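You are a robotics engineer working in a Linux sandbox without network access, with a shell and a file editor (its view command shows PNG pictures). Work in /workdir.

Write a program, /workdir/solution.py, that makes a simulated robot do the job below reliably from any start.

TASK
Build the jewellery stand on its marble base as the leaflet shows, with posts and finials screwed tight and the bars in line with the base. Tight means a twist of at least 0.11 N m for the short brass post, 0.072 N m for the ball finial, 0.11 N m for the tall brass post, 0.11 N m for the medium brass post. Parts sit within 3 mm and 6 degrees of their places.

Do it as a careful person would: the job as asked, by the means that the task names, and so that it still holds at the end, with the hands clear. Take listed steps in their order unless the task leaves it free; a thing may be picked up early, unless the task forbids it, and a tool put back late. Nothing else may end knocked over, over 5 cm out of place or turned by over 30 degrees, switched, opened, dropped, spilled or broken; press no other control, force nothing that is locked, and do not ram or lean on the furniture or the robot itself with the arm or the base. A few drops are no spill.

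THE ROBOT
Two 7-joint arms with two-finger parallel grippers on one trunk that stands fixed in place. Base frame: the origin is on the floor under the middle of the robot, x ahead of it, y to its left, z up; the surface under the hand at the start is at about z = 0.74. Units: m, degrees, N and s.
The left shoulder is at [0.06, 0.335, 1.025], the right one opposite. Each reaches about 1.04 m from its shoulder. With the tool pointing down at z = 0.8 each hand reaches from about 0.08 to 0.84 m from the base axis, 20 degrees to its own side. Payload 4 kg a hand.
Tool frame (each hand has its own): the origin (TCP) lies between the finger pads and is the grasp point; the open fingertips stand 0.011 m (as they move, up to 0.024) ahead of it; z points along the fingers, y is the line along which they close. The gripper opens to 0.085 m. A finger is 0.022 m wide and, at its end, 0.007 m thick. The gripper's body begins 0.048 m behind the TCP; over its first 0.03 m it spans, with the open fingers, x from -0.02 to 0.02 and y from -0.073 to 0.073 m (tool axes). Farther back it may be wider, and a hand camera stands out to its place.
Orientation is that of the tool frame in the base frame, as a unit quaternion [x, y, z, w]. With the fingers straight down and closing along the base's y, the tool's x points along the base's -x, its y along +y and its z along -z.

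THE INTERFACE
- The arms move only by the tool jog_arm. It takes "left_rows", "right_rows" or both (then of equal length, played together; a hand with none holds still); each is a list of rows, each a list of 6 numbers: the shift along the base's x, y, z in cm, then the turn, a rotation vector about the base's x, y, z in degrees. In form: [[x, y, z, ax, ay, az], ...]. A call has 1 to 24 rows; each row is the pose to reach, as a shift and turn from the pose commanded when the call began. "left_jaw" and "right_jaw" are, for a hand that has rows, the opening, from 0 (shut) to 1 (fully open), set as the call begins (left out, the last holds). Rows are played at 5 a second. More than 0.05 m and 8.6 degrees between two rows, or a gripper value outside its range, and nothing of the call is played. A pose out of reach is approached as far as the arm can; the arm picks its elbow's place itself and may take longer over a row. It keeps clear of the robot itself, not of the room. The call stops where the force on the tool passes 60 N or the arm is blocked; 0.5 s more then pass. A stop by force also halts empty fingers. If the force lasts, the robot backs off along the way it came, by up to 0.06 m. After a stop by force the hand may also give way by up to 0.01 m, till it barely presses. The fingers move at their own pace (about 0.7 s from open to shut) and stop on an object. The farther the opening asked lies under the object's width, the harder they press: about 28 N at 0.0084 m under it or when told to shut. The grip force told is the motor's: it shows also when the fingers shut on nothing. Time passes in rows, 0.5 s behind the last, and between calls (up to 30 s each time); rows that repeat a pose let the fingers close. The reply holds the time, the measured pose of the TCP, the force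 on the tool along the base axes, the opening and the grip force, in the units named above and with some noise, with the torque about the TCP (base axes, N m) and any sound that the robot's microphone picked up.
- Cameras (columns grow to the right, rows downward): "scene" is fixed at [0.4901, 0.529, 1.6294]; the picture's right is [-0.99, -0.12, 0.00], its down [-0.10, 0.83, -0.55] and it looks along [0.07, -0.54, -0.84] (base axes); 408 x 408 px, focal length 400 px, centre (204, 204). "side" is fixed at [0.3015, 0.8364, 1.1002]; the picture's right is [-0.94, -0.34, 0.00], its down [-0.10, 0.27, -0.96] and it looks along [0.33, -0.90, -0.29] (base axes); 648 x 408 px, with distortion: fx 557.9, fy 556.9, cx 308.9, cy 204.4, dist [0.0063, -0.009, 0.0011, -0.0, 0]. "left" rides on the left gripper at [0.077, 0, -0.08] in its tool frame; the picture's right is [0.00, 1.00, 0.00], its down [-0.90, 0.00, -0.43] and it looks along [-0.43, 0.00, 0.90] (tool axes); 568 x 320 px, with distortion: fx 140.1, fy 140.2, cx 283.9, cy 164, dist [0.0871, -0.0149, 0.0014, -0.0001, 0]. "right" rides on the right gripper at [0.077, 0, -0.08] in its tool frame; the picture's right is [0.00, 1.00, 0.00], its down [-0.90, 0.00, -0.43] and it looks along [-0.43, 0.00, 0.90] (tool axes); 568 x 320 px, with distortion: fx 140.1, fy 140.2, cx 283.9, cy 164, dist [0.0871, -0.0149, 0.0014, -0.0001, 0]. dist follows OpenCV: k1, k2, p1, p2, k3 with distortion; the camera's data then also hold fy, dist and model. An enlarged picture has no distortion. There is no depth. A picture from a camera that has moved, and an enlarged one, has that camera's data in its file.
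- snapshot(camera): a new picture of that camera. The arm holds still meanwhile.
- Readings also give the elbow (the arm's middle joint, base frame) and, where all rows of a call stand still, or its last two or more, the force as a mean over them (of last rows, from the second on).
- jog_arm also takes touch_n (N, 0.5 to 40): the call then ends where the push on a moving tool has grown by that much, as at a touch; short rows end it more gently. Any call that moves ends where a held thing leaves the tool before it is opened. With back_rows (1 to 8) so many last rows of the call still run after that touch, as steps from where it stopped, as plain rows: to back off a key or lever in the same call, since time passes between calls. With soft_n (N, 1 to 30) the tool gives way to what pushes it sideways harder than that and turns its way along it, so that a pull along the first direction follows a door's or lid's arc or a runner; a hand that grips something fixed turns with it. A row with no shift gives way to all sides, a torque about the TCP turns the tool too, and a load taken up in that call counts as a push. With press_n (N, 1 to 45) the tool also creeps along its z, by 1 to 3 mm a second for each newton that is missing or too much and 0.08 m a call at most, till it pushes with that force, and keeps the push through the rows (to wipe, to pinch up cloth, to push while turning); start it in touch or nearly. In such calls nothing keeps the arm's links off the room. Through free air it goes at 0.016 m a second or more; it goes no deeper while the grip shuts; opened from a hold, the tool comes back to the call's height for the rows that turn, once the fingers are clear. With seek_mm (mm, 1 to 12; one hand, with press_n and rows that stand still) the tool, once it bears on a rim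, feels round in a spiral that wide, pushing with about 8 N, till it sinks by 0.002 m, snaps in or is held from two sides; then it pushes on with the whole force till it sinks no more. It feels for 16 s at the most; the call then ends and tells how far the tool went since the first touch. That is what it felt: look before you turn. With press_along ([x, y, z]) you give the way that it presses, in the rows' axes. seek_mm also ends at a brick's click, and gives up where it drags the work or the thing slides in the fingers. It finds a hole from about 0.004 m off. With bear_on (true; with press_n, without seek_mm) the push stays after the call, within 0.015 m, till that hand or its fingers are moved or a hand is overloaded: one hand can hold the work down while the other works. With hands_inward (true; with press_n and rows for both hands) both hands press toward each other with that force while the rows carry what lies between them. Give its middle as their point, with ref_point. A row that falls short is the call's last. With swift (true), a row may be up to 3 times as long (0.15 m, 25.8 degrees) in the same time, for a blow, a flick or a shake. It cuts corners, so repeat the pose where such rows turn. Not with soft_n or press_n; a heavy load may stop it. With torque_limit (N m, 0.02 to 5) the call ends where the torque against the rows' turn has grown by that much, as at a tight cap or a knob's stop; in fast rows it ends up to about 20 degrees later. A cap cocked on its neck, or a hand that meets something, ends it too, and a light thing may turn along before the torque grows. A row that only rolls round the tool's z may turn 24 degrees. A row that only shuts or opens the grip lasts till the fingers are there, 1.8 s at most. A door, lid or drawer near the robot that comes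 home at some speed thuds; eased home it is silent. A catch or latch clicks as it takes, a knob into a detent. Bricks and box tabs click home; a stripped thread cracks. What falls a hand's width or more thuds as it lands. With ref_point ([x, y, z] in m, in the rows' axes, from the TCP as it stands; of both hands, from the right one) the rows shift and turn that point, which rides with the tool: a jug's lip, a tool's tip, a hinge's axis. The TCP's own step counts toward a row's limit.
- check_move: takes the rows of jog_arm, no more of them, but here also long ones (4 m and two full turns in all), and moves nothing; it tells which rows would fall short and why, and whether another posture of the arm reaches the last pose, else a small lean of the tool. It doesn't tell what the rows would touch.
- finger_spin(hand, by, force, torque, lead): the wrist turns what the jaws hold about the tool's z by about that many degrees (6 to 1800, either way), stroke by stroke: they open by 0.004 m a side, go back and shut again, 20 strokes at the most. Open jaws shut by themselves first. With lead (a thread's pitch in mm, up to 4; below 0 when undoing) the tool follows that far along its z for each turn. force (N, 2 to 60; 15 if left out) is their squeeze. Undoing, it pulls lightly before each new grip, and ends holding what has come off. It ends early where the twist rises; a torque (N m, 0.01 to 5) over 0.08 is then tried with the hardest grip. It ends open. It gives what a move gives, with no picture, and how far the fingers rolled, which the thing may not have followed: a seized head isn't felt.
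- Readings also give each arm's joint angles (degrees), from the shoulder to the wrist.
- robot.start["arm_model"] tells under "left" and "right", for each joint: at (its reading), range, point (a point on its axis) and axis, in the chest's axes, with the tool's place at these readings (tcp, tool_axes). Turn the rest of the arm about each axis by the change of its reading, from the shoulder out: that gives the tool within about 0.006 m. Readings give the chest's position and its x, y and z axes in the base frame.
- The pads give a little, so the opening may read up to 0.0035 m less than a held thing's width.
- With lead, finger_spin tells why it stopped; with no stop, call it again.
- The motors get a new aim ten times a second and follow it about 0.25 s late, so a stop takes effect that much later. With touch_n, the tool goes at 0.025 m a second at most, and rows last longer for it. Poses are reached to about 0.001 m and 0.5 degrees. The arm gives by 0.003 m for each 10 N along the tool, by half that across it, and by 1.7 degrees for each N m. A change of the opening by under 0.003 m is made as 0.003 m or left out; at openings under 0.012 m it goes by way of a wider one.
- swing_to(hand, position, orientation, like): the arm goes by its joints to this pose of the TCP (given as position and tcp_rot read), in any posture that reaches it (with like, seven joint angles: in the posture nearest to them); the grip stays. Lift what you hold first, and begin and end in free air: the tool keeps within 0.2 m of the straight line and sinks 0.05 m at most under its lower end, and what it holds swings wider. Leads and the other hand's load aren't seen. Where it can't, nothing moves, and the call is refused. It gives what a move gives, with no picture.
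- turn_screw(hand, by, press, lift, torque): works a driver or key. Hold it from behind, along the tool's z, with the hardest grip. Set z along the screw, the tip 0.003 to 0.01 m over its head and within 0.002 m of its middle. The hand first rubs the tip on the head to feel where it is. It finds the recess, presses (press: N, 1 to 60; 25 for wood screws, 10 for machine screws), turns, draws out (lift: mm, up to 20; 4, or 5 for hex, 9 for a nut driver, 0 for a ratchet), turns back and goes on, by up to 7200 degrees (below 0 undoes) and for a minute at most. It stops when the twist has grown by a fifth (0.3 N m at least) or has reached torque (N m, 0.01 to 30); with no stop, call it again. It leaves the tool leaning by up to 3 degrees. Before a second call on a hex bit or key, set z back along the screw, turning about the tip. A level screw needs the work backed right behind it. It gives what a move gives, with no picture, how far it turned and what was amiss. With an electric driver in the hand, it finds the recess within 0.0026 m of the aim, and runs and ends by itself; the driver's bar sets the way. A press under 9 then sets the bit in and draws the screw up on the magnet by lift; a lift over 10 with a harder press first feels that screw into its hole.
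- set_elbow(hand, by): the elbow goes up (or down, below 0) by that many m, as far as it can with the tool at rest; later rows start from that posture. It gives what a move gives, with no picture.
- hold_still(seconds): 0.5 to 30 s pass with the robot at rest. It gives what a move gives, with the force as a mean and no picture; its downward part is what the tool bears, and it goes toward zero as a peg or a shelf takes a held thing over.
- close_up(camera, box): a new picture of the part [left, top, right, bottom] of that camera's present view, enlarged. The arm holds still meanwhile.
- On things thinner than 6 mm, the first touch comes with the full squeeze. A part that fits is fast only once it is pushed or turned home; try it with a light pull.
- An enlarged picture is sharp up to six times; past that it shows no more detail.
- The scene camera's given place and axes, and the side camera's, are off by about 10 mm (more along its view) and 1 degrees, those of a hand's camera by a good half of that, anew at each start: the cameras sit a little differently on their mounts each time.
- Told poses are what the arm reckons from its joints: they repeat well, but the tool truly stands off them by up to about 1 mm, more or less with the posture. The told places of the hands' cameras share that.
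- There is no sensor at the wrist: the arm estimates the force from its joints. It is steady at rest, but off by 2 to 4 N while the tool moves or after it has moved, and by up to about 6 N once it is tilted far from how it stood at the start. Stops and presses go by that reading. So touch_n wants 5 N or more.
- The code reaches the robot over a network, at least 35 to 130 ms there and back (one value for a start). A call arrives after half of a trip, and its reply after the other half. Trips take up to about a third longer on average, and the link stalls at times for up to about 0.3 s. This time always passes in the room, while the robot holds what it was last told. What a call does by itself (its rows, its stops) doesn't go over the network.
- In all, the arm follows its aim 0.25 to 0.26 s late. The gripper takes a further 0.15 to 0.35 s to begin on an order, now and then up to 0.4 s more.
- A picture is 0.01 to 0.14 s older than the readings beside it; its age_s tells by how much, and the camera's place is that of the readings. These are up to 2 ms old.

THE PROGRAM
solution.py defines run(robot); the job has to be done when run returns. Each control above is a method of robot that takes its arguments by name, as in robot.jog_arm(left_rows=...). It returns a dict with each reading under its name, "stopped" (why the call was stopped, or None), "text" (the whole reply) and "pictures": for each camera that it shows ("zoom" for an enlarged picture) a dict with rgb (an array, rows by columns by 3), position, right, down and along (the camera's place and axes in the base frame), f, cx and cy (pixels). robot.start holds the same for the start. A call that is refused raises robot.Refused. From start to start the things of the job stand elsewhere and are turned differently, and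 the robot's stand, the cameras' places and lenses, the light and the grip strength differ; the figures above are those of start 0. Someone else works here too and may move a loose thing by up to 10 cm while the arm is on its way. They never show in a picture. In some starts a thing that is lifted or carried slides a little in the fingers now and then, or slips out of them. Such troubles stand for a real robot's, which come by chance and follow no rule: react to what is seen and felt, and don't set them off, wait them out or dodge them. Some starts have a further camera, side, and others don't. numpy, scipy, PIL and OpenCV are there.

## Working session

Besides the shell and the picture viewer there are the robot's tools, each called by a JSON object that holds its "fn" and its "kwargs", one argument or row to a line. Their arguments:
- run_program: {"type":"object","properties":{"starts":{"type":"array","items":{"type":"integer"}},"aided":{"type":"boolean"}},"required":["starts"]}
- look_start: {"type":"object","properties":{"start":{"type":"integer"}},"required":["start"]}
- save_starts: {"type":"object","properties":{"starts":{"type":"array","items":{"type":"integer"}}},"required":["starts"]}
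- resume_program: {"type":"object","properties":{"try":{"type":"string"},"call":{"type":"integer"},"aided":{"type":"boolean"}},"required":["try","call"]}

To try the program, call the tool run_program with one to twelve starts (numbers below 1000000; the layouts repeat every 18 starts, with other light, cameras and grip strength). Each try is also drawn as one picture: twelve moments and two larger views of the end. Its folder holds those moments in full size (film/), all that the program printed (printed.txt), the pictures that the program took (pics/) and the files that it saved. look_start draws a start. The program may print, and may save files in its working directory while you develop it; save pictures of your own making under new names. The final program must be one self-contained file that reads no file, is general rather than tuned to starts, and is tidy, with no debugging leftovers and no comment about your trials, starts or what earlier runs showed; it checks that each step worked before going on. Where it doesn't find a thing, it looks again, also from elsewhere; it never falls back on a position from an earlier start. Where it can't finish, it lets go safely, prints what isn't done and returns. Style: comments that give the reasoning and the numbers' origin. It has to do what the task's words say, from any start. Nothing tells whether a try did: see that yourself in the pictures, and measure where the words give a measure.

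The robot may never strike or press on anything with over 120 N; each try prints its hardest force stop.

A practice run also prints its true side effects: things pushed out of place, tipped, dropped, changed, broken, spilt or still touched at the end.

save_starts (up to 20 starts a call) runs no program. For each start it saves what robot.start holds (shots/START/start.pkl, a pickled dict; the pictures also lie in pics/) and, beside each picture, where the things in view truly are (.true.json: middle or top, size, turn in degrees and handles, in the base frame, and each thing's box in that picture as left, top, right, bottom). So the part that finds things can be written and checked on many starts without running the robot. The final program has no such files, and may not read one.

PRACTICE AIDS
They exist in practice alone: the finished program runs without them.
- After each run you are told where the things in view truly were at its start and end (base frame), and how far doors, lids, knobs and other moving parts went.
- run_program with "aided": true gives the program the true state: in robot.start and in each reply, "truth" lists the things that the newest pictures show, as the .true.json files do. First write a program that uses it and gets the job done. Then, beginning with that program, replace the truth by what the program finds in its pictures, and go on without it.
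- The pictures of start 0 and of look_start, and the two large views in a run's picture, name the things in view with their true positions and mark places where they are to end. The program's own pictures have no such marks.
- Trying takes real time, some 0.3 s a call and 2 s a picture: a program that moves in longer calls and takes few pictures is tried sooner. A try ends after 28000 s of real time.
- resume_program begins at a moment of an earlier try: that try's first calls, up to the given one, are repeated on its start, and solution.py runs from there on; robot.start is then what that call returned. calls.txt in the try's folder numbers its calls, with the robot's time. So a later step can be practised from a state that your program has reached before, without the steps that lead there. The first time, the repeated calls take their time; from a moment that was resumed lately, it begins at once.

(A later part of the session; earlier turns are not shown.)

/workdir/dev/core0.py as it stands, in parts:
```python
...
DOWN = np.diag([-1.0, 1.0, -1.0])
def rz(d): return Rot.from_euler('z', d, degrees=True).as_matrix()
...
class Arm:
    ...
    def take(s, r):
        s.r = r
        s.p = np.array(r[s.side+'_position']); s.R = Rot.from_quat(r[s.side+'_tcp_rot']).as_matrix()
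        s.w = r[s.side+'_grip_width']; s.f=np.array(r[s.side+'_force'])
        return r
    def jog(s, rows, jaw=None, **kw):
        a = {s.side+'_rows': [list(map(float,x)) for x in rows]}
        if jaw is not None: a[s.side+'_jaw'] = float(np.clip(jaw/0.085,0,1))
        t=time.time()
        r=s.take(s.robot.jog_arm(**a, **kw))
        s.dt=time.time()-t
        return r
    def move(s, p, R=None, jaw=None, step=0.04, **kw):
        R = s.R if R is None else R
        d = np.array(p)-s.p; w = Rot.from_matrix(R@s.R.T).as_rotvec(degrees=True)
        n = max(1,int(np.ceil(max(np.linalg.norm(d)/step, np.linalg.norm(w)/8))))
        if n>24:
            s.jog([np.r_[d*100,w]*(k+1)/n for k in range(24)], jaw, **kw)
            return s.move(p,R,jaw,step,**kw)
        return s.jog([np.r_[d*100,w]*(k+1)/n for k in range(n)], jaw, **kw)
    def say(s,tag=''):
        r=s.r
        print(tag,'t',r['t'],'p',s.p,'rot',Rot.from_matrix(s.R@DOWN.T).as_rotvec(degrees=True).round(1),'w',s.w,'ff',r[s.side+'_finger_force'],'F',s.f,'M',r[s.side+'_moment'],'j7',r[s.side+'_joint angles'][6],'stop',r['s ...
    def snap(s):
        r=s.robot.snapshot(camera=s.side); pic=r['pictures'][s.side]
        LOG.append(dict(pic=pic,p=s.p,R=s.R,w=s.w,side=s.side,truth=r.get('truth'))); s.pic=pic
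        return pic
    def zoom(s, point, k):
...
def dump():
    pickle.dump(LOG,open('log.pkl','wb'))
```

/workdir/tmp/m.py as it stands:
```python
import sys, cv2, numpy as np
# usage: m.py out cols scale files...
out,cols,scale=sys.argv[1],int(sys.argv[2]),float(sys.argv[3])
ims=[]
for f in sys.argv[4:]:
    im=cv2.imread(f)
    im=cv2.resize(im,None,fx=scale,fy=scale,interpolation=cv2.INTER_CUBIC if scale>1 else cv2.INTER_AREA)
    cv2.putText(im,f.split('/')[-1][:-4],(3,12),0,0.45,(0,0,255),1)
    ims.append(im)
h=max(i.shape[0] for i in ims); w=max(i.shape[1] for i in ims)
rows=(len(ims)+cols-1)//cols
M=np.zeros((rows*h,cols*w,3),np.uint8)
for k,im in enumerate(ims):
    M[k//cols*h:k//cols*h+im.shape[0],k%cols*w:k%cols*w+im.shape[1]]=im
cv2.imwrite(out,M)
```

```bash
cd /workdir; cat >> dev/core0.py <<'EOF'
def fixed(robot,cam,point,k,p=None):
    p=p or robot.start['pictures'].get(cam) or robot.snapshot(camera=cam)['pictures'][cam]; Rc=np.array([p['right'],p['down'],p['along']])
    q=Rc@(np.array(point)-p['position']); u=p['cx']+p['f']*q[0]/q[2]; v=p['cy']+p['f']*q[1]/q[2]
    H,W=p['rgb'].shape[:2]; hw,hh=W/2/k,H/2/k
    u=np.clip(u,hw,W-hw); v=np.clip(v,hh,H-hh)
    r=robot.close_up(camera=cam,box=[float(u-hw),float(v-hh),float(u+hw),float(v+hh)])
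    return r['pictures']['zoom']
def extra(r):
    return ' | '.join(l for l in r['text'].split('\n') if not l.startswith(('left_','right_','chest','t:','left joints','right joints')))
def tru(r,name):
    return [(t['centre'],t['yaw'],t['tilt']) for t in r.get('truth',[]) if name in t['name']]
np.set_printoptions(precision=4,suppress=True,linewidth=200)
def tip(w): return 0.011+np.sqrt(0.05715**2-(w/2-0.0054)**2)-0.04347
EOF
cat > dev/e3.py <<'EOF'
def run(robot):
    L=Arm(robot,'left'); Rr=Arm(robot,'right')
    Rr.move([0.45,-0.45,1.03],DOWN)
    studs=[np.array([0.6126,0.0106+d]) for d in (0.1076,0,-0.1076)]
    for k,(y,err) in enumerate(((0.23,0),(0.29,0.0017),(0.35,0.003))):
        c=np.array([0.5373,y+0.001]); z=0.7465+tip(0.032)
        L.move([*c,0.83],DOWN,jaw=0.046); L.move([*c,z],DOWN,step=0.02); L.say('at')
        L.jog([[0]*6],jaw=0.02); L.say('grip'); print(extra(L.r))
        L.move([*c,0.83],DOWN); L.zoom(L.p-[0,0,0.02],4)
        s=studs[k]+[err,0]
        L.move([*s,0.83],DOWN); L.move([*s,z+0.015+0.021],DOWN); L.say('over'); L.zoom(L.p-[0,0,0.03],4)
        L.move([*s,z+0.013],DOWN,touch_n=6); L.say('down'); print(extra(L.r)); L.zoom(L.p-[0,0,0.03],4)
        if L.p[2]>z+0.02:
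            L.jog([[0]*6]*3,press_n=10,seek_mm=5); L.say('seek'); print(extra(L.r))
            L.move([*L.p[:2],z+0.013],DOWN,touch_n=6); L.say('down'); print(extra(L.r))
        L.jog([[0]*6],jaw=0.044); L.say('open'); L.move([*s,0.83],DOWN); L.snap(); print(tru(robot.snapshot(camera='scene'),'collar'))
    c=np.array([0.7023,0.291]); z=0.745+0.06-0.026+tip(0.016)
    L.move([0.61,0.1,0.95],rz(90)@DOWN)
    L.move([*c,0.95],rz(90)@DOWN,jaw=0.03); L.move([*c,z],rz(90)@DOWN,step=0.02); L.say('at')
    L.jog([[0]*6],jaw=0.005); L.say('grip')
    L.move([*c,0.95],rz(90)@DOWN); L.zoom(L.p-[0,0,0.02],3)
    s=studs[0]
    L.move([*s,0.95],rz(90)@DOWN);L.move([*s,0.90],rz(180)@DOWN); L.move([*s,z+0.015+0.021],rz(180)@DOWN); L.say('over'); L.zoom(L.p-[0,0,0.05],4); fixed(robot,'side',[*s,0.79],6)
    L.move([*s,z+0.02],rz(180)@DOWN,touch_n=6); L.say('down'); print(extra(L.r)); L.zoom(L.p-[0,0,0.05],4); fixed(robot,'side',[*s,0.79],6)
    print(tru(robot.snapshot(camera='scene'),'short'))
    for i in range(8):
        r=L.take(robot.finger_spin(hand='left',by=360,lead=1.0,torque=0.15)); L.say('spin'); print(extra(r)); fixed(robot,'side',[*s,0.79],6)
        print(tru(robot.snapshot(camera='scene'),'short'))
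    dump()
EOF
cat dev/core0.py dev/e3.py > solution.py
```

```text
(no output)
```

{"fn": "run_program", "kwargs": {
  "starts": [0],
  "aided": true
}}

```text
start 0: the program ran to its end; ended at 238 s after 84 calls; force stops 0; side effects: none; picture: runs/006_start0/film.png
truly, at the start (base frame, m): brass collar middle [0.537, 0.35, 0.75], turned -90.0 degrees; walnut bar middle [0.508, -0.27, 0.761], turned -90.0 degrees; brass collar middle [0.537, 0.29, 0.75], turned -90.0 degrees; walnut bar middle [0.555, -0.27, 0.761], turned -90.0 degrees; brass collar middle [0.537, 0.23, 0.75], turned -90.0 degrees; walnut bar middle [0.602, -0.27, 0.761], turned -90.0 degrees; ring cone middle [0.654, -0.33, 0.773], turned -90.0 degrees; ring cone middle [0.654, -0.21, 0.773], turned -90.0 degrees; ring cone middle [0.67, -0.28, 0.773], turned -68.0 degrees; trinket pot middle [0.725, -0.315, 0.758], turned -90.0 degrees; trinket pot lid middle [0.725, -0.225, 0.758], turned -90.0 degrees; short brass post middle [0.702, 0.29, 0.785], turned -90.0 degrees; ball finial middle [0.617, 0.35, 0.757], turned -90.0 degrees; tall brass post middle [0.702, 0.23, 0.82], turned -90.0 degrees; ball finial middle [0.617, 0.29, 0.757], turned -90.0 degrees; medium brass post middle [0.702, 0.35, 0.803], turned -90.0 degrees
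truly, at the end (base frame, m): brass collar middle [0.613, -0.097, 0.765], turned -90.0 degrees; walnut bar middle [0.508, -0.27, 0.761], turned -90.0 degrees; brass collar middle [0.613, 0.011, 0.765], turned -90.0 degrees; walnut bar middle [0.555, -0.27, 0.761], turned -90.0 degrees; brass collar middle [0.612, 0.117, 0.765], turned -90.0 degrees; walnut bar middle [0.602, -0.27, 0.761], turned -90.0 degrees; ring cone middle [0.654, -0.33, 0.773], turned -90.0 degrees; ring cone middle [0.654, -0.21, 0.773], turned -90.0 degrees; ring cone middle [0.67, -0.28, 0.773], turned -68.0 degrees; trinket pot middle [0.725, -0.315, 0.758], turned -90.0 degrees; trinket pot lid middle [0.725, -0.225, 0.758], turned -90.0 degrees; short brass post middle [0.612, 0.117, 0.81], turned -6.0 degrees; ball finial middle [0.617, 0.35, 0.757], turned -90.0 degrees; tall brass post middle [0.702, 0.23, 0.82], turned -90.0 degrees; ball finial middle [0.617, 0.29, 0.757], turned -90.0 degrees; medium brass post middle [0.702, 0.35, 0.803], turned -90.0 degrees
: the force on the tool changed by as much as was asked; the commanded pose now lies on the row's line, as far along as the tool got
stopped in row 1 (left hand): the force on the tool changed by as much as was asked; the commanded pose now lies on the row's line, as far along as the tool got
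[([0.612, 0.117, 0.813], 0.0, 0)]
spin t 88.2 p [0.6124 0.1179 0.8311] rot [ 0.  -0.2 -0.7] w 0.0248 ff 0.0 F [0.  1.3 1. ] M [-0.2, 0.04, -0.05] j7 138.5 stop None
fingers rolled: 360.0 | strokes: 3
[([0.612, 0.117, 0.812], -1.0, 0)]
spin t 119.5 p [0.6127 0.1179 0.8294] rot [ 0.1  0.2 -0.7] w 0.0248 ff 0.1 F [-0.9  1.1  1.9] M [-0.02, -0.08, -0.01] j7 138.3 stop None
fingers rolled: 360.0 | strokes: 3
[([0.612, 0.117, 0.811], -1.0, 0)]
spin t 151.4 p [0.613  0.1178 0.8276] rot [ 0.2  0.2 -1. ] w 0.0248 ff 0.1 F [-0.7  1.7  0.9] M [-0.22, -0.14, 0.05] j7 138.1 stop None
fingers rolled: 360.0 | strokes: 3
[([0.612, 0.117, 0.81], -1.0, 0)]
spin t 172.1 p [0.6128 0.1181 0.8278] rot [  0.7  -0.2 165.4] w 0.0248 ff 0.2 F [0.4 1.9 0.1] M [-0.26, -0.11, -0.1] j7 -5.7 stop the twist at the wrist rose to the torque asked for
fingers rolled: 2.0 | strokes: 2 | stopped: the twist at the wrist rose to the torque asked for
[([0.612, 0.117, 0.81], -3.0, 0)]
spin t 202.4 p [0.6127 0.1189 0.828 ] rot [  0.6   0.  154.6] w 0.0248 ff 0.1 F [1.3 1.  0.8] M [-0.23, 0.41, -0.03] j7 3.6 stop the twist at the wrist rose to the torque asked for
fingers rolled: 190.0 | strokes: 4 | stopped: the twist at the wrist rose to the torque asked for
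[([0.612, 0.117, 0.81], -6.0, 0)]
spin t 214.0 p [0.6123 0.1185 0.8281] rot [  0.6   0.  153.3] w 0.0248 ff 0.1 F [0.1 1.5 0.2] M [-0.05, 0.14, 0.04] j7 4.5 stop the twist at the wrist rose to the torque asked for
fingers rolled: 2.0 | strokes: 2 | stopped: the twist at the wrist rose to the torque asked for
[([0.612, 0.117, 0.81], -6.0, 0)]
spin t 226.3 p [0.6124 0.1186 0.8282] rot [  0.3  -0.1 139.8] w 0.0248 ff 0.1 F [0.4 1.6 0.4] M [-0.21, 0.07, 0.05] j7 16.0 stop the twist at the wrist rose to the torque asked for
fingers rolled: 12.0 | strokes: 2 | stopped: the twist at the wrist rose to the torque asked for
[([0.612, 0.117, 0.81], -6.0, 0)]
spin t 238.0 p [0.6123 0.1187 0.8283] rot [  0.3  -0.1 135.6] w 0.0248 ff 0.0 F [0.6 1.5 0.8] M [-0.16, 0.17, -0.05] j7 19.5 stop the twist at the wrist rose to the torque asked for
fingers rolled: 2.0 | strokes: 2 | stopped: the twist at the wrist rose to the torque asked for
[([0.612, 0.117, 0.81], -6.0, 0)]
```

```bash
cd /workdir; head -n 48 runs/006_start0/printed.txt | cut -c1-330; F=$(ls runs/006_start0/pics/*_zoom.png); python3 tmp/m.py tmp/a.png 3 0.8 $(echo "$F" | head -18)
```

```text
at t 5.3 p [0.5376 0.2305 0.7704] rot [ 0.   0.1 -0.2] w 0.0464 ff 0.1 F [ 0.7 -0.1  0.1] M [0.13, 0.22, 0.15] j7 156.1 stop None
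grip t 6.7 p [0.5373 0.2305 0.7704] rot [ 0.   0.1 -0.2] w 0.032 ff 28.4 F [ 0.8 -0.4  0.3] M [0.14, 0.27, 0.16] j7 156.1 stop None

over t 9.9 p [0.6123 0.1181 0.8058] rot [ 0.   0.  -0.3] w 0.032 ff 28.0 F [-0.2  0.  -0.3] M [-0.2, -0.04, 0.16] j7 150.5 stop None
down t 11.4 p [0.6128 0.1175 0.7854] rot [0.  0.  0.1] w 0.032 ff 27.7 F [-0.4  1.7  2.6] M [-0.17, 0.04, -0.13] j7 149.6 stop None

open t 12.7 p [0.6123 0.1176 0.7836] rot [0.1 0.  0.1] w 0.044 ff 0.0 F [0.4 1.7 0. ] M [-0.1, 0.21, -0.18] j7 149.6 stop None
[([0.537, 0.35, 0.75], -90.0, 0), ([0.537, 0.29, 0.75], -90.0, 0), ([0.612, 0.117, 0.765], -90.0, 0)]
at t 18.0 p [0.5373 0.2921 0.7706] rot [0.1 0.1 0. ] w 0.0472 ff 0.1 F [-0.8  1.4  1.1] M [-0.3, -0.03, 0.17] j7 159.7 stop None
grip t 19.1 p [0.5362 0.292  0.7704] rot [0.2 0.1 0. ] w 0.032 ff 27.9 F [-0.8  1.1  0.3] M [-0.11, -0.08, 0.12] j7 159.6 stop None

over t 23.4 p [0.6139 0.011  0.806 ] rot [-0.3  0.   0. ] w 0.032 ff 28.0 F [ 0.6  0.6 -1.1] M [-0.11, 0.12, -0.05] j7 141.6 stop None
down t 24.7 p [0.6137 0.0106 0.8011] rot [0.2 0.  0. ] w 0.032 ff 27.7 F [ 0.2  1.3 -0.7] M [-0.02, 0.11, -0.07] j7 141.2 stop stopped in row 1 (left hand): the force on the tool changed by as much as was asked; the commanded pose now lies on the row's line, as far along as the tool got
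stopped in row 1 (left hand): the force on the tool changed by as much as was asked; the commanded pose now lies on the row's line, as far along as the tool got
seek t 28.5 p [0.6127 0.011  0.7851] rot [ 0.1 -0.3  0. ] w 0.032 ff 27.8 F [0.3 2.7 0.7] M [-0.24, 0.2, 0.12] j7 140.7 stop stopped in row 3 (left hand): it sank and bears again, or is held from two sides; the commanded pose is now the measured one
the left tool went since the first touch: [-0.0008, 0.0008, -0.0157] | stopped in row 3 (left hand): it sank and bears again, or is held from two sides; the commanded pose is now the measured one
down t 29.2 p [0.6129 0.011  0.7851] rot [0.  0.1 0. ] w 0.032 ff 27.0 F [-0.5  2.5  3.8] M [-0.21, 0.18, 0.08] j7 141.0 stop None

open t 30.8 p [0.6129 0.011  0.7851] rot [0.  0.2 0. ] w 0.044 ff 0.0 F [0.9 1.8 0.4] M [-0.25, 0.2, 0.07] j7 141.1 stop None
[([0.537, 0.35, 0.75], -90.0, 0), ([0.613, 0.011, 0.765], -90.0, 0), ([0.612, 0.117, 0.765], -90.0, 0)]
at t 35.4 p [0.5383 0.3504 0.7697] rot [-0.1  0.1  0. ] w 0.0472 ff 0.0 F [ 1.8  1.  -0.1] M [-0.12, 0.28, 0.06] j7 159.7 stop None
grip t 37.0 p [0.5383 0.3502 0.7699] rot [0.3 0.1 0. ] w 0.032 ff 27.7 F [ 0.4 -0.9  1. ] M [0.24, 0.16, -0.08] j7 159.2 stop None

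over t 43.6 p [ 0.6155 -0.0978  0.8058] rot [ 0.3  0.  -0.1] w 0.032 ff 28.0 F [0.7 1.1 0.1] M [-0.09, 0.22, -0.03] j7 135.8 stop None
down t 45.1 p [ 0.6153 -0.0968  0.785 ] rot [-0.1  0.2 -0.1] w 0.032 ff 27.8 F [-2.7  1.8  1.9] M [-0.13, 0.34, 0.12] j7 135.7 stop None

open t 46.4 p [ 0.6157 -0.0965  0.7831] rot [-0.1  0.2 -0.1] w 0.044 ff 0.0 F [0.6 1.2 0.1] M [-0.03, 0.29, 0.04] j7 135.7 stop None
[([0.613, -0.097, 0.765], -90.0, 0), ([0.613, 0.011, 0.765], -90.0, 0), ([0.612, 0.117, 0.765], -90.0, 0)]
at t 56.0 p [0.7026 0.2907 0.8045] rot [ 0.1 -0.1 90.1] w 0.03 ff 0.1 F [ 0.   1.5 -0.4] M [-0.22, 0.12, 0.03] j7 82.3 stop None
grip t 57.3 p [0.7026 0.2907 0.8045] rot [ 0.1 -0.1 90.1] w 0.016 ff 28.2 F [ 0.2  1.7 -0.4] M [-0.23, 0.17, 0.0] j7 82.3 stop None
over t 64.6 p [0.6126 0.119  0.8396] rot [  -0.     0.2 -180. ] w 0.016 ff 27.9 F [0.  0.  0.1] M [0.07, -0.01, -0.09] j7 -14.7 stop None
down t 65.9 p [0.6133 0.118  0.8325] rot [  0.   -0.2 179.9] w 0.016 ff 27.5 F [-0.2  1.1  0.5] M [-0.15, 0.03, 0.0] j7 -14.7 stop stopped in row 1 (left hand): the force on the tool changed by as much as was asked; the commanded pose now lies on the row's line, as far along as the tool got
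stopped in row 1 (left hand): the force on the tool changed by as much as was asked; the commanded pose now lies on the row's line, as far along as the tool got
[([0.612, 0.117, 0.813], 0.0, 0)]
spin t 88.2 p [0.6124 0.1179 0.8311] rot [ 0.  -0.2 -0.7] w 0.0248 ff 0.0 F [0.  1.3 1. ] M [-0.2, 0.04, -0.05] j7 138.5 stop None
fingers rolled: 360.0 | strokes: 3
[([0.612, 0.117, 0.812], -1.0, 0)]
spin t 119.5 p [0.6127 0.1179 0.8294] rot [ 0.1  0.2 -0.7] w 0.0248 ff 0.1 F [-0.9  1.1  1.9] M [-0.02, -0.08, -0.01] j7 138.3 stop None
fingers rolled: 360.0 | strokes: 3
[([0.612, 0.117, 0.811], -1.0, 0)]
spin t 151.4 p [0.613  0.1178 0.8276] rot [ 0.2  0.2 -1. ] w 0.0248 ff 0.1 F [-0.7  1.7  0.9] M [-0.22, -0.14, 0.05] j7 138.1 stop None
fingers rolled: 360.0 | strokes: 3
[([0.612, 0.117, 0.81], -1.0, 0)]
spin t 172.1 p [0.6128 0.1181 0.8278] rot [  0.7  -0.2 165.4] w 0.0248 ff 0.2 F [0.4 1.9 0.1] M [-0.26, -0.11, -0.1] j7 -5.7 stop the twist at the wrist rose to the torque asked for
fingers rolled: 2.0 | strokes: 2 | stopped: the twist at the wrist rose to the torque asked for
[([0.612, 0.117, 0.81], -3.0, 0)]
spin t 202.4 p [0.6127 0.1189 0.828 ] rot [  0.6   0.  154.6] w 0.0248 ff 0.1 F [1.3 1.  0.8] M [-0.23, 0.41, -0.03] j7 3.6 stop the twist at the wrist rose to the torque asked for
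fingers rolled: 190.0 | strokes: 4 | stopped: the twist at the wrist rose to the torque asked for
```

View /workdir/tmp/a.png

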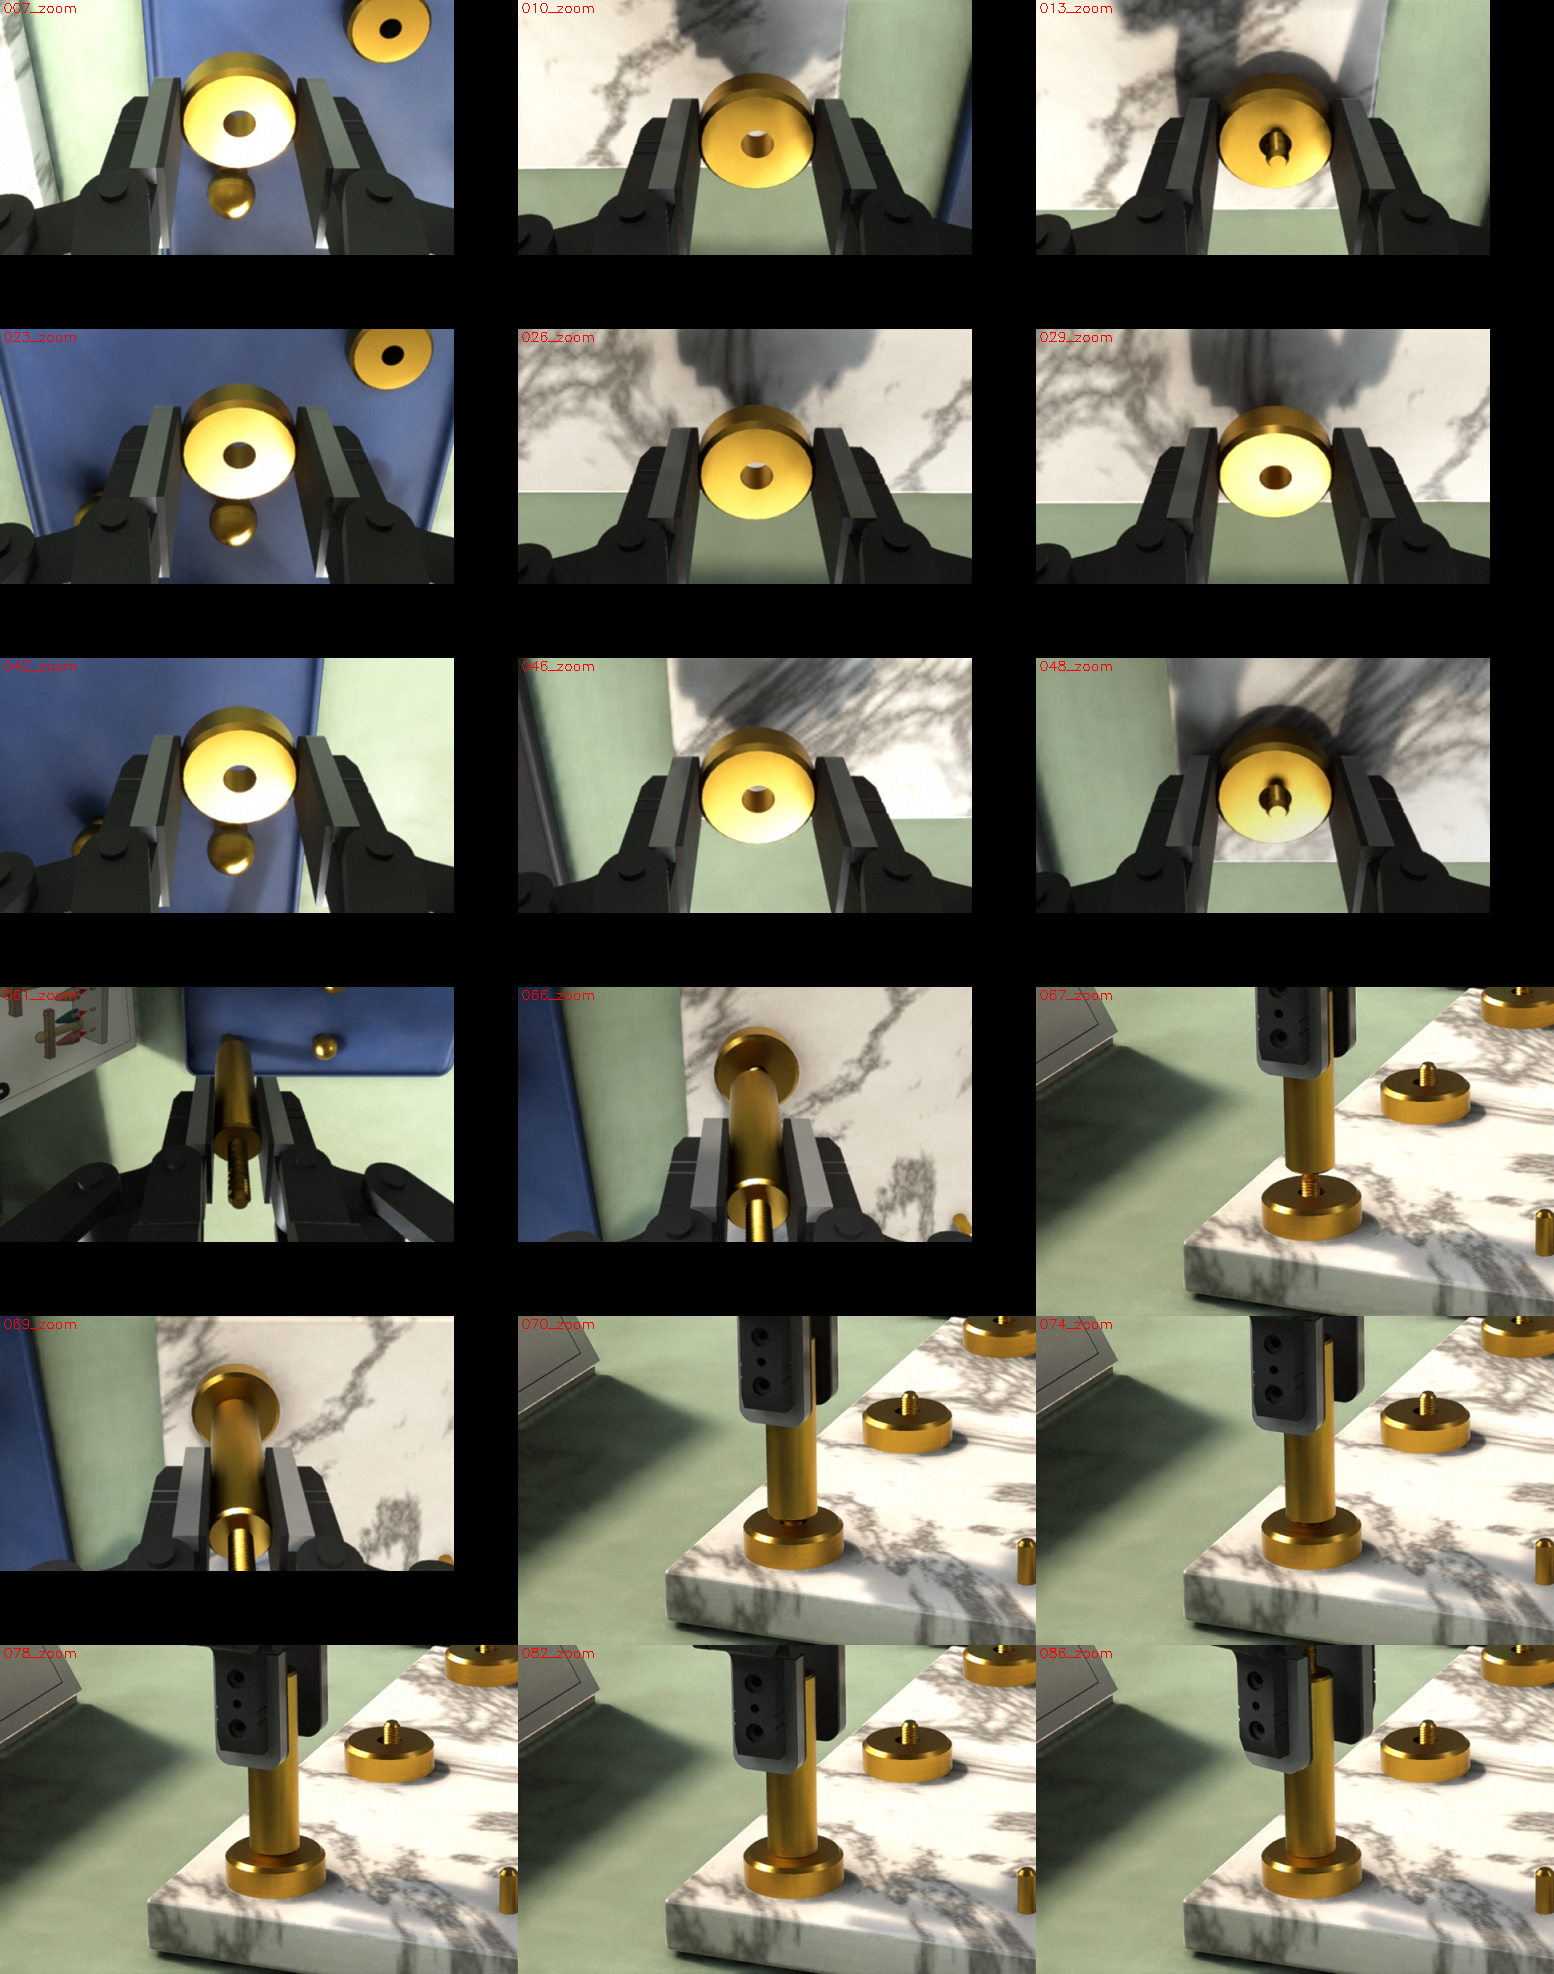

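```bash
cd /workdir; tail -n 3 runs/006_start0/calls.txt; cat > dev/e4.py <<'EOF'
def run(robot):
    L=Arm(robot,'left'); Rr=Arm(robot,'right')
    dump()
EOF
cat > dev/e4.py <<'EOF'
def T(robot,*names):
    r=robot.snapshot(camera='side'); print('    truth',[tru(r,n) for n in names])
def run(robot):
    r=robot.hold_still(seconds=0.5); 
    st=robot.start
    class RB: pass
    L=Arm.__new__(Arm); L.robot=robot; L.side='left'; L.take(r)
    Rr=Arm.__new__(Arm); Rr.robot=robot; Rr.side='right'; Rr.take(r)
    sp=robot.snapshot(camera='side')['pictures']['side']
    s=np.array([0.6126,0.1182])
    # moment while rolling free and while slipping on the tight post
    L.move([*s,L.p[2]],rz(180)@DOWN); L.say('start')
    for i in range(3):
        L.jog([[0,0,0,0,0,-2*(k+1)] for k in range(3)]); L.say('free')
    L.jog([[0]*6],jaw=0.0145); L.say('grip')
    for i in range(4):
        L.jog([[0,0,0,0,0,-1*(k+1)] for k in range(3)]); L.say('light'); print(extra(L.r)); T(robot,'short')
    L.jog([[0]*6],jaw=0.03)
    L.move([*s,0.95],rz(90)@DOWN); L.move([0.5,0.33,0.95],rz(90)@DOWN)
    b=np.array([0.555,-0.27]); z=0.7525+tip(0.018)
    Rr.move([*b,0.9],rz(90)@DOWN,jaw=0.03); Rr.move([*b,z],rz(90)@DOWN,step=0.02); Rr.jog([[0]*6],jaw=0.005); Rr.say('bar')
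    Rr.move([*b,0.92],rz(90)@DOWN); Rr.zoom(Rr.p-[0,0,0.02],3)
    s2=np.array([0.6123,0.1172])
    Rr.move([*s2,0.92],rz(90)@DOWN); Rr.move([*s2,z-0.751+0.854],rz(90)@DOWN); Rr.zoom(Rr.p-[0,0,0.02],3)
    Rr.move([*s2,z-0.751+0.828],rz(90)@DOWN,touch_n=6); Rr.say('down')
    if Rr.p[2]>z-0.751+0.836:
        Rr.jog([[0]*6]*3,press_n=10,seek_mm=5); Rr.say('seek')
    Rr.zoom(Rr.p-[0,0,0.02],3)
    Rr.jog([[0]*6],jaw=0.03); Rr.move([*s2,0.92],rz(90)@DOWN); Rr.zoom([*s2,0.84],3); Rr.move([0.45,-0.3,0.95],rz(90)@DOWN)
    T(robot,'bar','short')
    c=np.array([0.6173,0.291]); z=0.745+0.007+tip(0.022)
    L.move([*c,0.9],rz(90)@DOWN,jaw=0.036); L.move([*c,z],rz(90)@DOWN,step=0.02); L.jog([[0]*6],jaw=0.01); L.say('finial')
    L.move([*c,0.92],rz(90)@DOWN); L.move([*s,0.92],rz(150)@DOWN); L.move([*s,z-0.745+0.854],rz(150)@DOWN); L.zoom(L.p-[0,0,0.02],4)
    L.move([*s,z-0.745+0.843],rz(150)@DOWN,touch_n=6); L.say('down'); L.zoom(L.p-[0,0,0.02],4); fixed(robot,'side',[*s,0.85],6,sp)
    T(robot,'bar','finial')
    for i in range(12):
        r=L.take(robot.finger_spin(hand='left',by=120,lead=1.0,torque=0.1)); L.say('spin'); print(extra(r)); T(robot,'bar','finial')
        if r['stopped']: break
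        L.move([*s,L.p[2]],rz(150)@DOWN) if 0 else L.jog([[0,0,0,0,0,24*(k+1)] for k in range(5)])
    fixed(robot,'side',[*s,0.85],6,sp); L.zoom(L.p-[0,0,0.02],4)
    for tq in (0.1,0.15,0.25,0.4):
        r=L.take(robot.finger_spin(hand='left',by=60,lead=1.0,torque=tq)); L.say(f'spin {tq}'); print(extra(r)); T(robot,'bar','finial','short')
    fixed(robot,'side',[*s,0.85],6,sp)
    dump()
EOF
cat dev/core0.py dev/e4.py > solution.py
```

```text
82 238.0 s finger_spin
83 238.1 s close_up
84 238.1 s snapshot
```

{"fn": "resume_program", "kwargs": {
  "try": "006_start0",
  "call": 72,
  "aided": true
}}

```text
start 0: the program ran to its end; ended at 395 s after 92 calls; force stops 0; side effects: none; picture: runs/007_start0/film.png
truly, at the start (base frame, m): brass collar middle [0.537, 0.35, 0.75], turned -90.0 degrees; walnut bar middle [0.508, -0.27, 0.761], turned -90.0 degrees; brass collar middle [0.537, 0.29, 0.75], turned -90.0 degrees; walnut bar middle [0.555, -0.27, 0.761], turned -90.0 degrees; brass collar middle [0.537, 0.23, 0.75], turned -90.0 degrees; walnut bar middle [0.602, -0.27, 0.761], turned -90.0 degrees; ring cone middle [0.654, -0.33, 0.773], turned -90.0 degrees; ring cone middle [0.654, -0.21, 0.773], turned -90.0 degrees; ring cone middle [0.67, -0.28, 0.773], turned -68.0 degrees; trinket pot middle [0.725, -0.315, 0.758], turned -90.0 degrees; trinket pot lid middle [0.725, -0.225, 0.758], turned -90.0 degrees; short brass post middle [0.702, 0.29, 0.785], turned -90.0 degrees; ball finial middle [0.617, 0.35, 0.757], turned -90.0 degrees; tall brass post middle [0.702, 0.23, 0.82], turned -90.0 degrees; ball finial middle [0.617, 0.29, 0.757], turned -90.0 degrees; medium brass post middle [0.702, 0.35, 0.803], turned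 -90.0 degrees
truly, at the end (base frame, m): brass collar middle [0.613, -0.097, 0.765], turned -90.0 degrees; walnut bar middle [0.508, -0.27, 0.761], turned -90.0 degrees; brass collar middle [0.613, 0.011, 0.765], turned -90.0 degrees; walnut bar middle [0.555, -0.27, 0.761], turned -90.0 degrees; brass collar middle [0.612, 0.117, 0.765], turned -90.0 degrees; walnut bar middle [0.602, -0.27, 0.761], turned -90.0 degrees; ring cone middle [0.654, -0.33, 0.773], turned -90.0 degrees; ring cone middle [0.654, -0.21, 0.773], turned -90.0 degrees; ring cone middle [0.67, -0.28, 0.773], turned -68.0 degrees; trinket pot middle [0.725, -0.315, 0.758], turned -90.0 degrees; trinket pot lid middle [0.725, -0.225, 0.758], turned -90.0 degrees; short brass post middle [0.612, 0.117, 0.81], turned -4.0 degrees; ball finial middle [0.617, 0.35, 0.757], turned -90.0 degrees; tall brass post middle [0.702, 0.23, 0.82], turned -90.0 degrees; ball finial middle [0.612, 0.117, 0.853], turned 88.0 degrees; medium brass post middle [0.702, 0.35, 0.803], turned -90.0 degrees
0 | strokes: 2
    truth [[([0.508, -0.27, 0.761], -90.0, 0), ([0.555, -0.27, 0.761], -90.0, 0), ([0.602, -0.27, 0.761], -90.0, 0)], [([0.617, 0.35, 0.757], -90.0, 0), ([0.611, 0.117, 0.853], -152.0, 0)]]
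spin t 340.8 p [0.6126 0.1175 0.8716] rot [ 0.   0.1 30.2] w 0.032 ff 0.1 F [-0.4  0.7  0.1] M [-0.1, -0.05, 0.06] j7 131.3 stop None
fingers rolled: 120.0 | strokes: 2
    truth [[([0.508, -0.27, 0.761], -90.0, 0), ([0.555, -0.27, 0.761], -90.0, 0), ([0.602, -0.27, 0.761], -90.0, 0)], [([0.617, 0.35, 0.757], -90.0, 0), ([0.611, 0.117, 0.853], 87.0, 0)]]
spin t 351.6 p [0.6126 0.1177 0.871 ] rot [ 0.   0.1 30.2] w 0.032 ff 0.1 F [ 0.5  0.2 -0.1] M [0.09, 0.2, -0.02] j7 130.6 stop None
fingers rolled: 120.0 | strokes: 2
    truth [[([0.508, -0.27, 0.761], -90.0, 0), ([0.555, -0.27, 0.761], -90.0, 0), ([0.602, -0.27, 0.761], -90.0, 0)], [([0.617, 0.35, 0.757], -90.0, 0), ([0.611, 0.117, 0.853], -32.0, 0)]]
spin 0.1 t 360.5 p [0.6126 0.1172 0.8709] rot [ 0.1 -0.3 90. ] w 0.0324 ff 0.2 F [1.5 0.4 1. ] M [0.01, 0.29, 0.09] j7 84.7 stop None
fingers rolled: 60.0 | strokes: 1
    truth [[([0.508, -0.27, 0.761], -90.0, 0), ([0.555, -0.27, 0.761], -90.0, 0), ([0.602, -0.27, 0.761], -90.0, 0)], [([0.617, 0.35, 0.757], -90.0, 0), ([0.612, 0.117, 0.853], -92.0, 0)], [([0.612, 0.117, 0.81], -4.0, 0)]]
spin 0.15 t 367.0 p [0.6121 0.1173 0.8707] rot [ 0.2 -0.1 30.2] w 0.0324 ff 0.2 F [-0.2  2.2  0.3] M [-0.26, 0.1, -0.09] j7 128.5 stop None
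fingers rolled: 60.0 | strokes: 1
    truth [[([0.508, -0.27, 0.761], -90.0, 0), ([0.555, -0.27, 0.761], -90.0, 0), ([0.602, -0.27, 0.761], -90.0, 0)], [([0.617, 0.35, 0.757], -90.0, 0), ([0.612, 0.117, 0.853], -152.0, 0)], [([0.612, 0.117, 0.81], -4.0, 0)]]
spin 0.25 t 381.2 p [0.6122 0.1172 0.8707] rot [ 0.2  0.2 30.9] w 0.032 ff 0.1 F [ 0.9  1.9 -0.7] M [-0.3, 0.17, -0.19] j7 125.5 stop None
fingers rolled: 60.0 | strokes: 2
    truth [[([0.508, -0.27, 0.761], -90.0, 0), ([0.555, -0.27, 0.761], -90.0, 0), ([0.602, -0.27, 0.761], -90.0, 0)], [([0.617, 0.35, 0.757], -90.0, 0), ([0.612, 0.117, 0.853], 148.0, 0)], [([0.612, 0.117, 0.81], -4.0, 0)]]
spin 0.4 t 395.1 p [0.6128 0.1179 0.8703] rot [ 0.   0.5 32.3] w 0.032 ff 0.0 F [0.1 2.4 1. ] M [-0.29, 0.03, -0.12] j7 123.2 stop None
fingers rolled: 60.0 | strokes: 2
    truth [[([0.508, -0.27, 0.761], -90.0, 0), ([0.555, -0.27, 0.761], -90.0, 0), ([0.602, -0.27, 0.761], -90.0, 0)], [([0.617, 0.35, 0.757], -90.0, 0), ([0.612, 0.117, 0.853], 88.0, 0)], [([0.612, 0.117, 0.81], -4.0, 0)]]
```

```bash
cd /workdir; head -n 50 runs/007_start0/printed.txt | cut -c1-250; F=$(ls runs/007_start0/pics/*_zoom.png); python3 tmp/m.py tmp/a.png 3 0.8 $(echo "$F" | tail -10)
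```

```text
start t 174.3 p [0.6123 0.1183 0.8281] rot [  -0.2    0.2 -179.8] w 0.0248 ff 0.2 F [0.5 0.7 0.1] M [-0.14, 0.17, 0.0] j7 -18.3 stop None
free t 175.5 p [0.6123 0.1185 0.828 ] rot [  0.2  -0.2 174. ] w 0.0248 ff 0.1 F [ 0.1  1.1 -0.6] M [-0.06, 0.08, 0.02] j7 -13.1 stop None
free t 176.6 p [0.6131 0.1182 0.8281] rot [  0.2  -0.2 168.1] w 0.0248 ff 0.2 F [1.2 0.5 0.2] M [-0.08, 0.41, 0.07] j7 -8.1 stop None
free t 177.8 p [0.6124 0.1179 0.8282] rot [  0.2  -0.2 162.1] w 0.0248 ff 0.1 F [ 0.5  1.4 -0.6] M [-0.05, 0.22, -0.04] j7 -3.0 stop None
grip t 179.0 p [0.6124 0.118  0.8281] rot [  0.2  -0.2 162.1] w 0.0156 ff 17.2 F [ 0.2  1.5 -0.7] M [-0.02, 0.15, -0.08] j7 -3.0 stop None
light t 180.2 p [0.6123 0.1181 0.8281] rot [  0.   -0.3 159. ] w 0.016 ff 17.1 F [-0.4  1.2 -0.1] M [-0.07, -0.1, 0.1] j7 -0.4 stop None

    truth [[([0.612, 0.117, 0.81], -3.0, 0)]]
light t 181.4 p [0.6121 0.1184 0.8279] rot [  0.   -0.3 156.3] w 0.016 ff 16.9 F [-0.3  1.   0. ] M [-0.09, 0.12, 0.02] j7 1.9 stop None

    truth [[([0.612, 0.117, 0.81], -3.0, 0)]]
light t 182.6 p [0.6123 0.1184 0.8279] rot [  0.3  -0.2 152.9] w 0.016 ff 16.9 F [-1.   0.6  1.1] M [-0.05, 0.14, 0.02] j7 4.8 stop None

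    truth [[([0.612, 0.117, 0.81], -4.0, 0)]]
light t 183.8 p [0.6122 0.1185 0.8279] rot [  0.3  -0.3 150.3] w 0.016 ff 17.5 F [-0.6  0.7  0.3] M [-0.11, 0.24, 0.05] j7 7.0 stop None

    truth [[([0.612, 0.117, 0.81], -4.0, 0)]]
bar t 193.7 p [ 0.5171 -0.3321  0.9416] rot [-0.2 -0.1 58.1] w 0.004 ff 0.1 F [ 0.1 -2.  -1.5] M [0.17, -0.07, 0.07] j7 175.3 stop None
down t 197.9 p [ 0.5442 -0.1774  0.9288] rot [-0.4 -0.6 68.1] w 0.004 ff 0.0 F [ 0.4  0.3 -1. ] M [-0.06, 0.03, -0.03] j7 175.4 stop None
seek t 210.5 p [ 0.5446 -0.1781  0.8485] rot [-0.2 -0.6 68. ] w 0.004 ff 0.0 F [ 0.  -0.3  0. ] M [0.05, -0.09, 0.1] j7 174.4 stop None
    truth [[([0.508, -0.27, 0.761], -90.0, 0), ([0.555, -0.27, 0.761], -90.0, 0), ([0.602, -0.27, 0.761], -90.0, 0)], [([0.612, 0.117, 0.81], -4.0, 0)]]
finial t 218.3 p [0.6171 0.2917 0.7771] rot [ 0.  -0.3 90.1] w 0.0212 ff 27.7 F [0.3 1.3 0.4] M [-0.07, 0.22, 0.05] j7 74.1 stop None
down t 225.9 p [0.6127 0.1181 0.8748] rot [  0.3   0.  150. ] w 0.0212 ff 27.5 F [0.3 1.7 0.8] M [-0.06, -0.03, 0.09] j7 7.3 stop None
    truth [[([0.508, -0.27, 0.761], -90.0, 0), ([0.555, -0.27, 0.761], -90.0, 0), ([0.602, -0.27, 0.761], -90.0, 0)], [([0.617, 0.35, 0.757], -90.0, 0), ([0.613, 0.117, 0.855], -30.0, 0)]]
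spin t 234.7 p [0.6127 0.1182 0.8735] rot [ 0.1 -0.1 30. ] w 0.0324 ff 0.0 F [-0.3  0.8 -0.1] M [-0.15, 0.0, -0.09] j7 112.2 stop None
fingers rolled: 120.0 | strokes: 2
    truth [[([0.508, -0.27, 0.761], -90.0, 0), ([0.555, -0.27, 0.761], -90.0, 0), ([0.602, -0.27, 0.761], -90.0, 0)], [([0.617, 0.35, 0.757], -90.0, 0), ([0.611, 0.118, 0.853], -150.0, 0)]]
spin t 244.9 p [0.6123 0.1185 0.8737] rot [ 0.2  0.  30.1] w 0.032 ff 0.0 F [0.6 0.5 1.1] M [-0.07, 0.2, 0.05] j7 127.7 stop None
fingers rolled: 120.0 | strokes: 2
    truth [[([0.508, -0.27, 0.761], -90.0, 0), ([0.555, -0.27, 0.761], -90.0, 0), ([0.602, -0.27, 0.761], -90.0, 0)], [([0.617, 0.35, 0.757], -90.0, 0), ([0.611, 0.118, 0.853], 90.0, 0)]]
spin t 255.5 p [0.6123 0.119  0.8728] rot [ 0.   0.  30.1] w 0.0324 ff 0.0 F [-0.1  1.2 -0.1] M [-0.03, 0.21, 0.18] j7 133.4 stop None
fingers rolled: 120.0 | strokes: 2
    truth [[([0.508, -0.27, 0.761], -90.0, 0), ([0.555, -0.27, 0.761], -90.0, 0), ([0.602, -0.27, 0.761], -90.0, 0)], [([0.617, 0.35, 0.757], -90.0, 0), ([0.612, 0.118, 0.853], -30.0, 0)]]
spin t 266.1 p [0.6129 0.1182 0.8735] rot [ 0.1 -0.1 30.2] w 0.032 ff 0.1 F [-0.2  0.4  1.2] M [0.02, 0.08, -0.01] j7 128.8 stop None
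fingers rolled: 120.0 | strokes: 2
    truth [[([0.508, -0.27, 0.761], -90.0, 0), ([0.555, -0.27, 0.761], -90.0, 0), ([0.602, -0.27, 0.761], -90.0, 0)], [([0.617, 0.35, 0.757], -90.0, 0), ([0.611, 0.117, 0.853], -150.0, 0)]]
spin t 276.5 p [0.6125 0.1182 0.8732] rot [ 0.1 -0.1 30.3] w 0.032 ff 0.0 F [-0.1  1.2  0.4] M [-0.2, 0.07, -0.11] j7 131.3 stop None
fingers rolled: 120.0 | strokes: 2
    truth [[([0.508, -0.27, 0.761], -90.0, 0), ([0.555, -0.27, 0.761], -90.0, 0), ([0.602, -0.27, 0.761], -90.0, 0)], [([0.617, 0.35, 0.757], -90.0, 0), ([0.612, 0.118, 0.853], 89.0, 0)]]
spin t 287.1 p [0.6127 0.1188 0.8733] rot [ 0.   0.  30.1] w 0.032 ff 0.1 F [-0.4  1.2  0.1] M [-0.18, 0.12, 0.05] j7 130.6 stop None
fingers rolled: 120.0 | strokes: 2
    truth [[([0.508, -0.27, 0.761], -90.0, 0), ([0.555, -0.27, 0.761], -90.0, 0), ([0.602, -0.27, 0.761], -90.0, 0)], [([0.617, 0.35, 0.757], -90.0, 0), ([0.611, 0.118, 0.853], -31.0, 0)]]
spin t 297.8 p [0.6122 0.1189 0.8725] rot [ 0.  -0.2 30. ] w 0.0324 ff 0.1 F [ 0.3  0.9 -0.3] M [-0.14, 0.15, 0.02] j7 131.5 stop None
fingers rolled: 120.0 | strokes: 2
    truth [[([0.508, -0.27, 0.761], -90.0, 0), ([0.555, -0.27, 0.761], -90.0, 0), ([0.602, -0.27, 0.761], -90.0, 0)], [([0.617, 0.35, 0.757], -90.0, 0), ([0.611, 0.117, 0.853], -153.0, 0)]]
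spin t 308.5 p [0.6127 0.1185 0.8723] rot [ 0.1 -0.1 30.3] w 0.032 ff 0.0 F [-1.5  1.2 -0.2] M [-0.05, -0.19, 0.08] j7 130.3 stop None
fingers rolled: 120.0 | strokes: 2
    truth [[([0.508, -0.27, 0.761], -90.0, 0), ([0.555, -0.27, 0.761], -90.0, 0), ([0.602, -0.27, 0.761], -90.0, 0)], [([0.617, 0.35, 0.757], -90.0, 0), ([0.611, 0.117, 0.853], 87.0, 0)]]
spin t 319.3 p [0.6123 0.1182 0.8719] rot [ 0.  -0.2 30.1] w 0.032 ff 0.1 F [-0.3  1.4 -0.4] M [-0.25, -0.05, -0.1] j7 130.9 stop None
fingers rolled: 120.0 | strokes: 2
```

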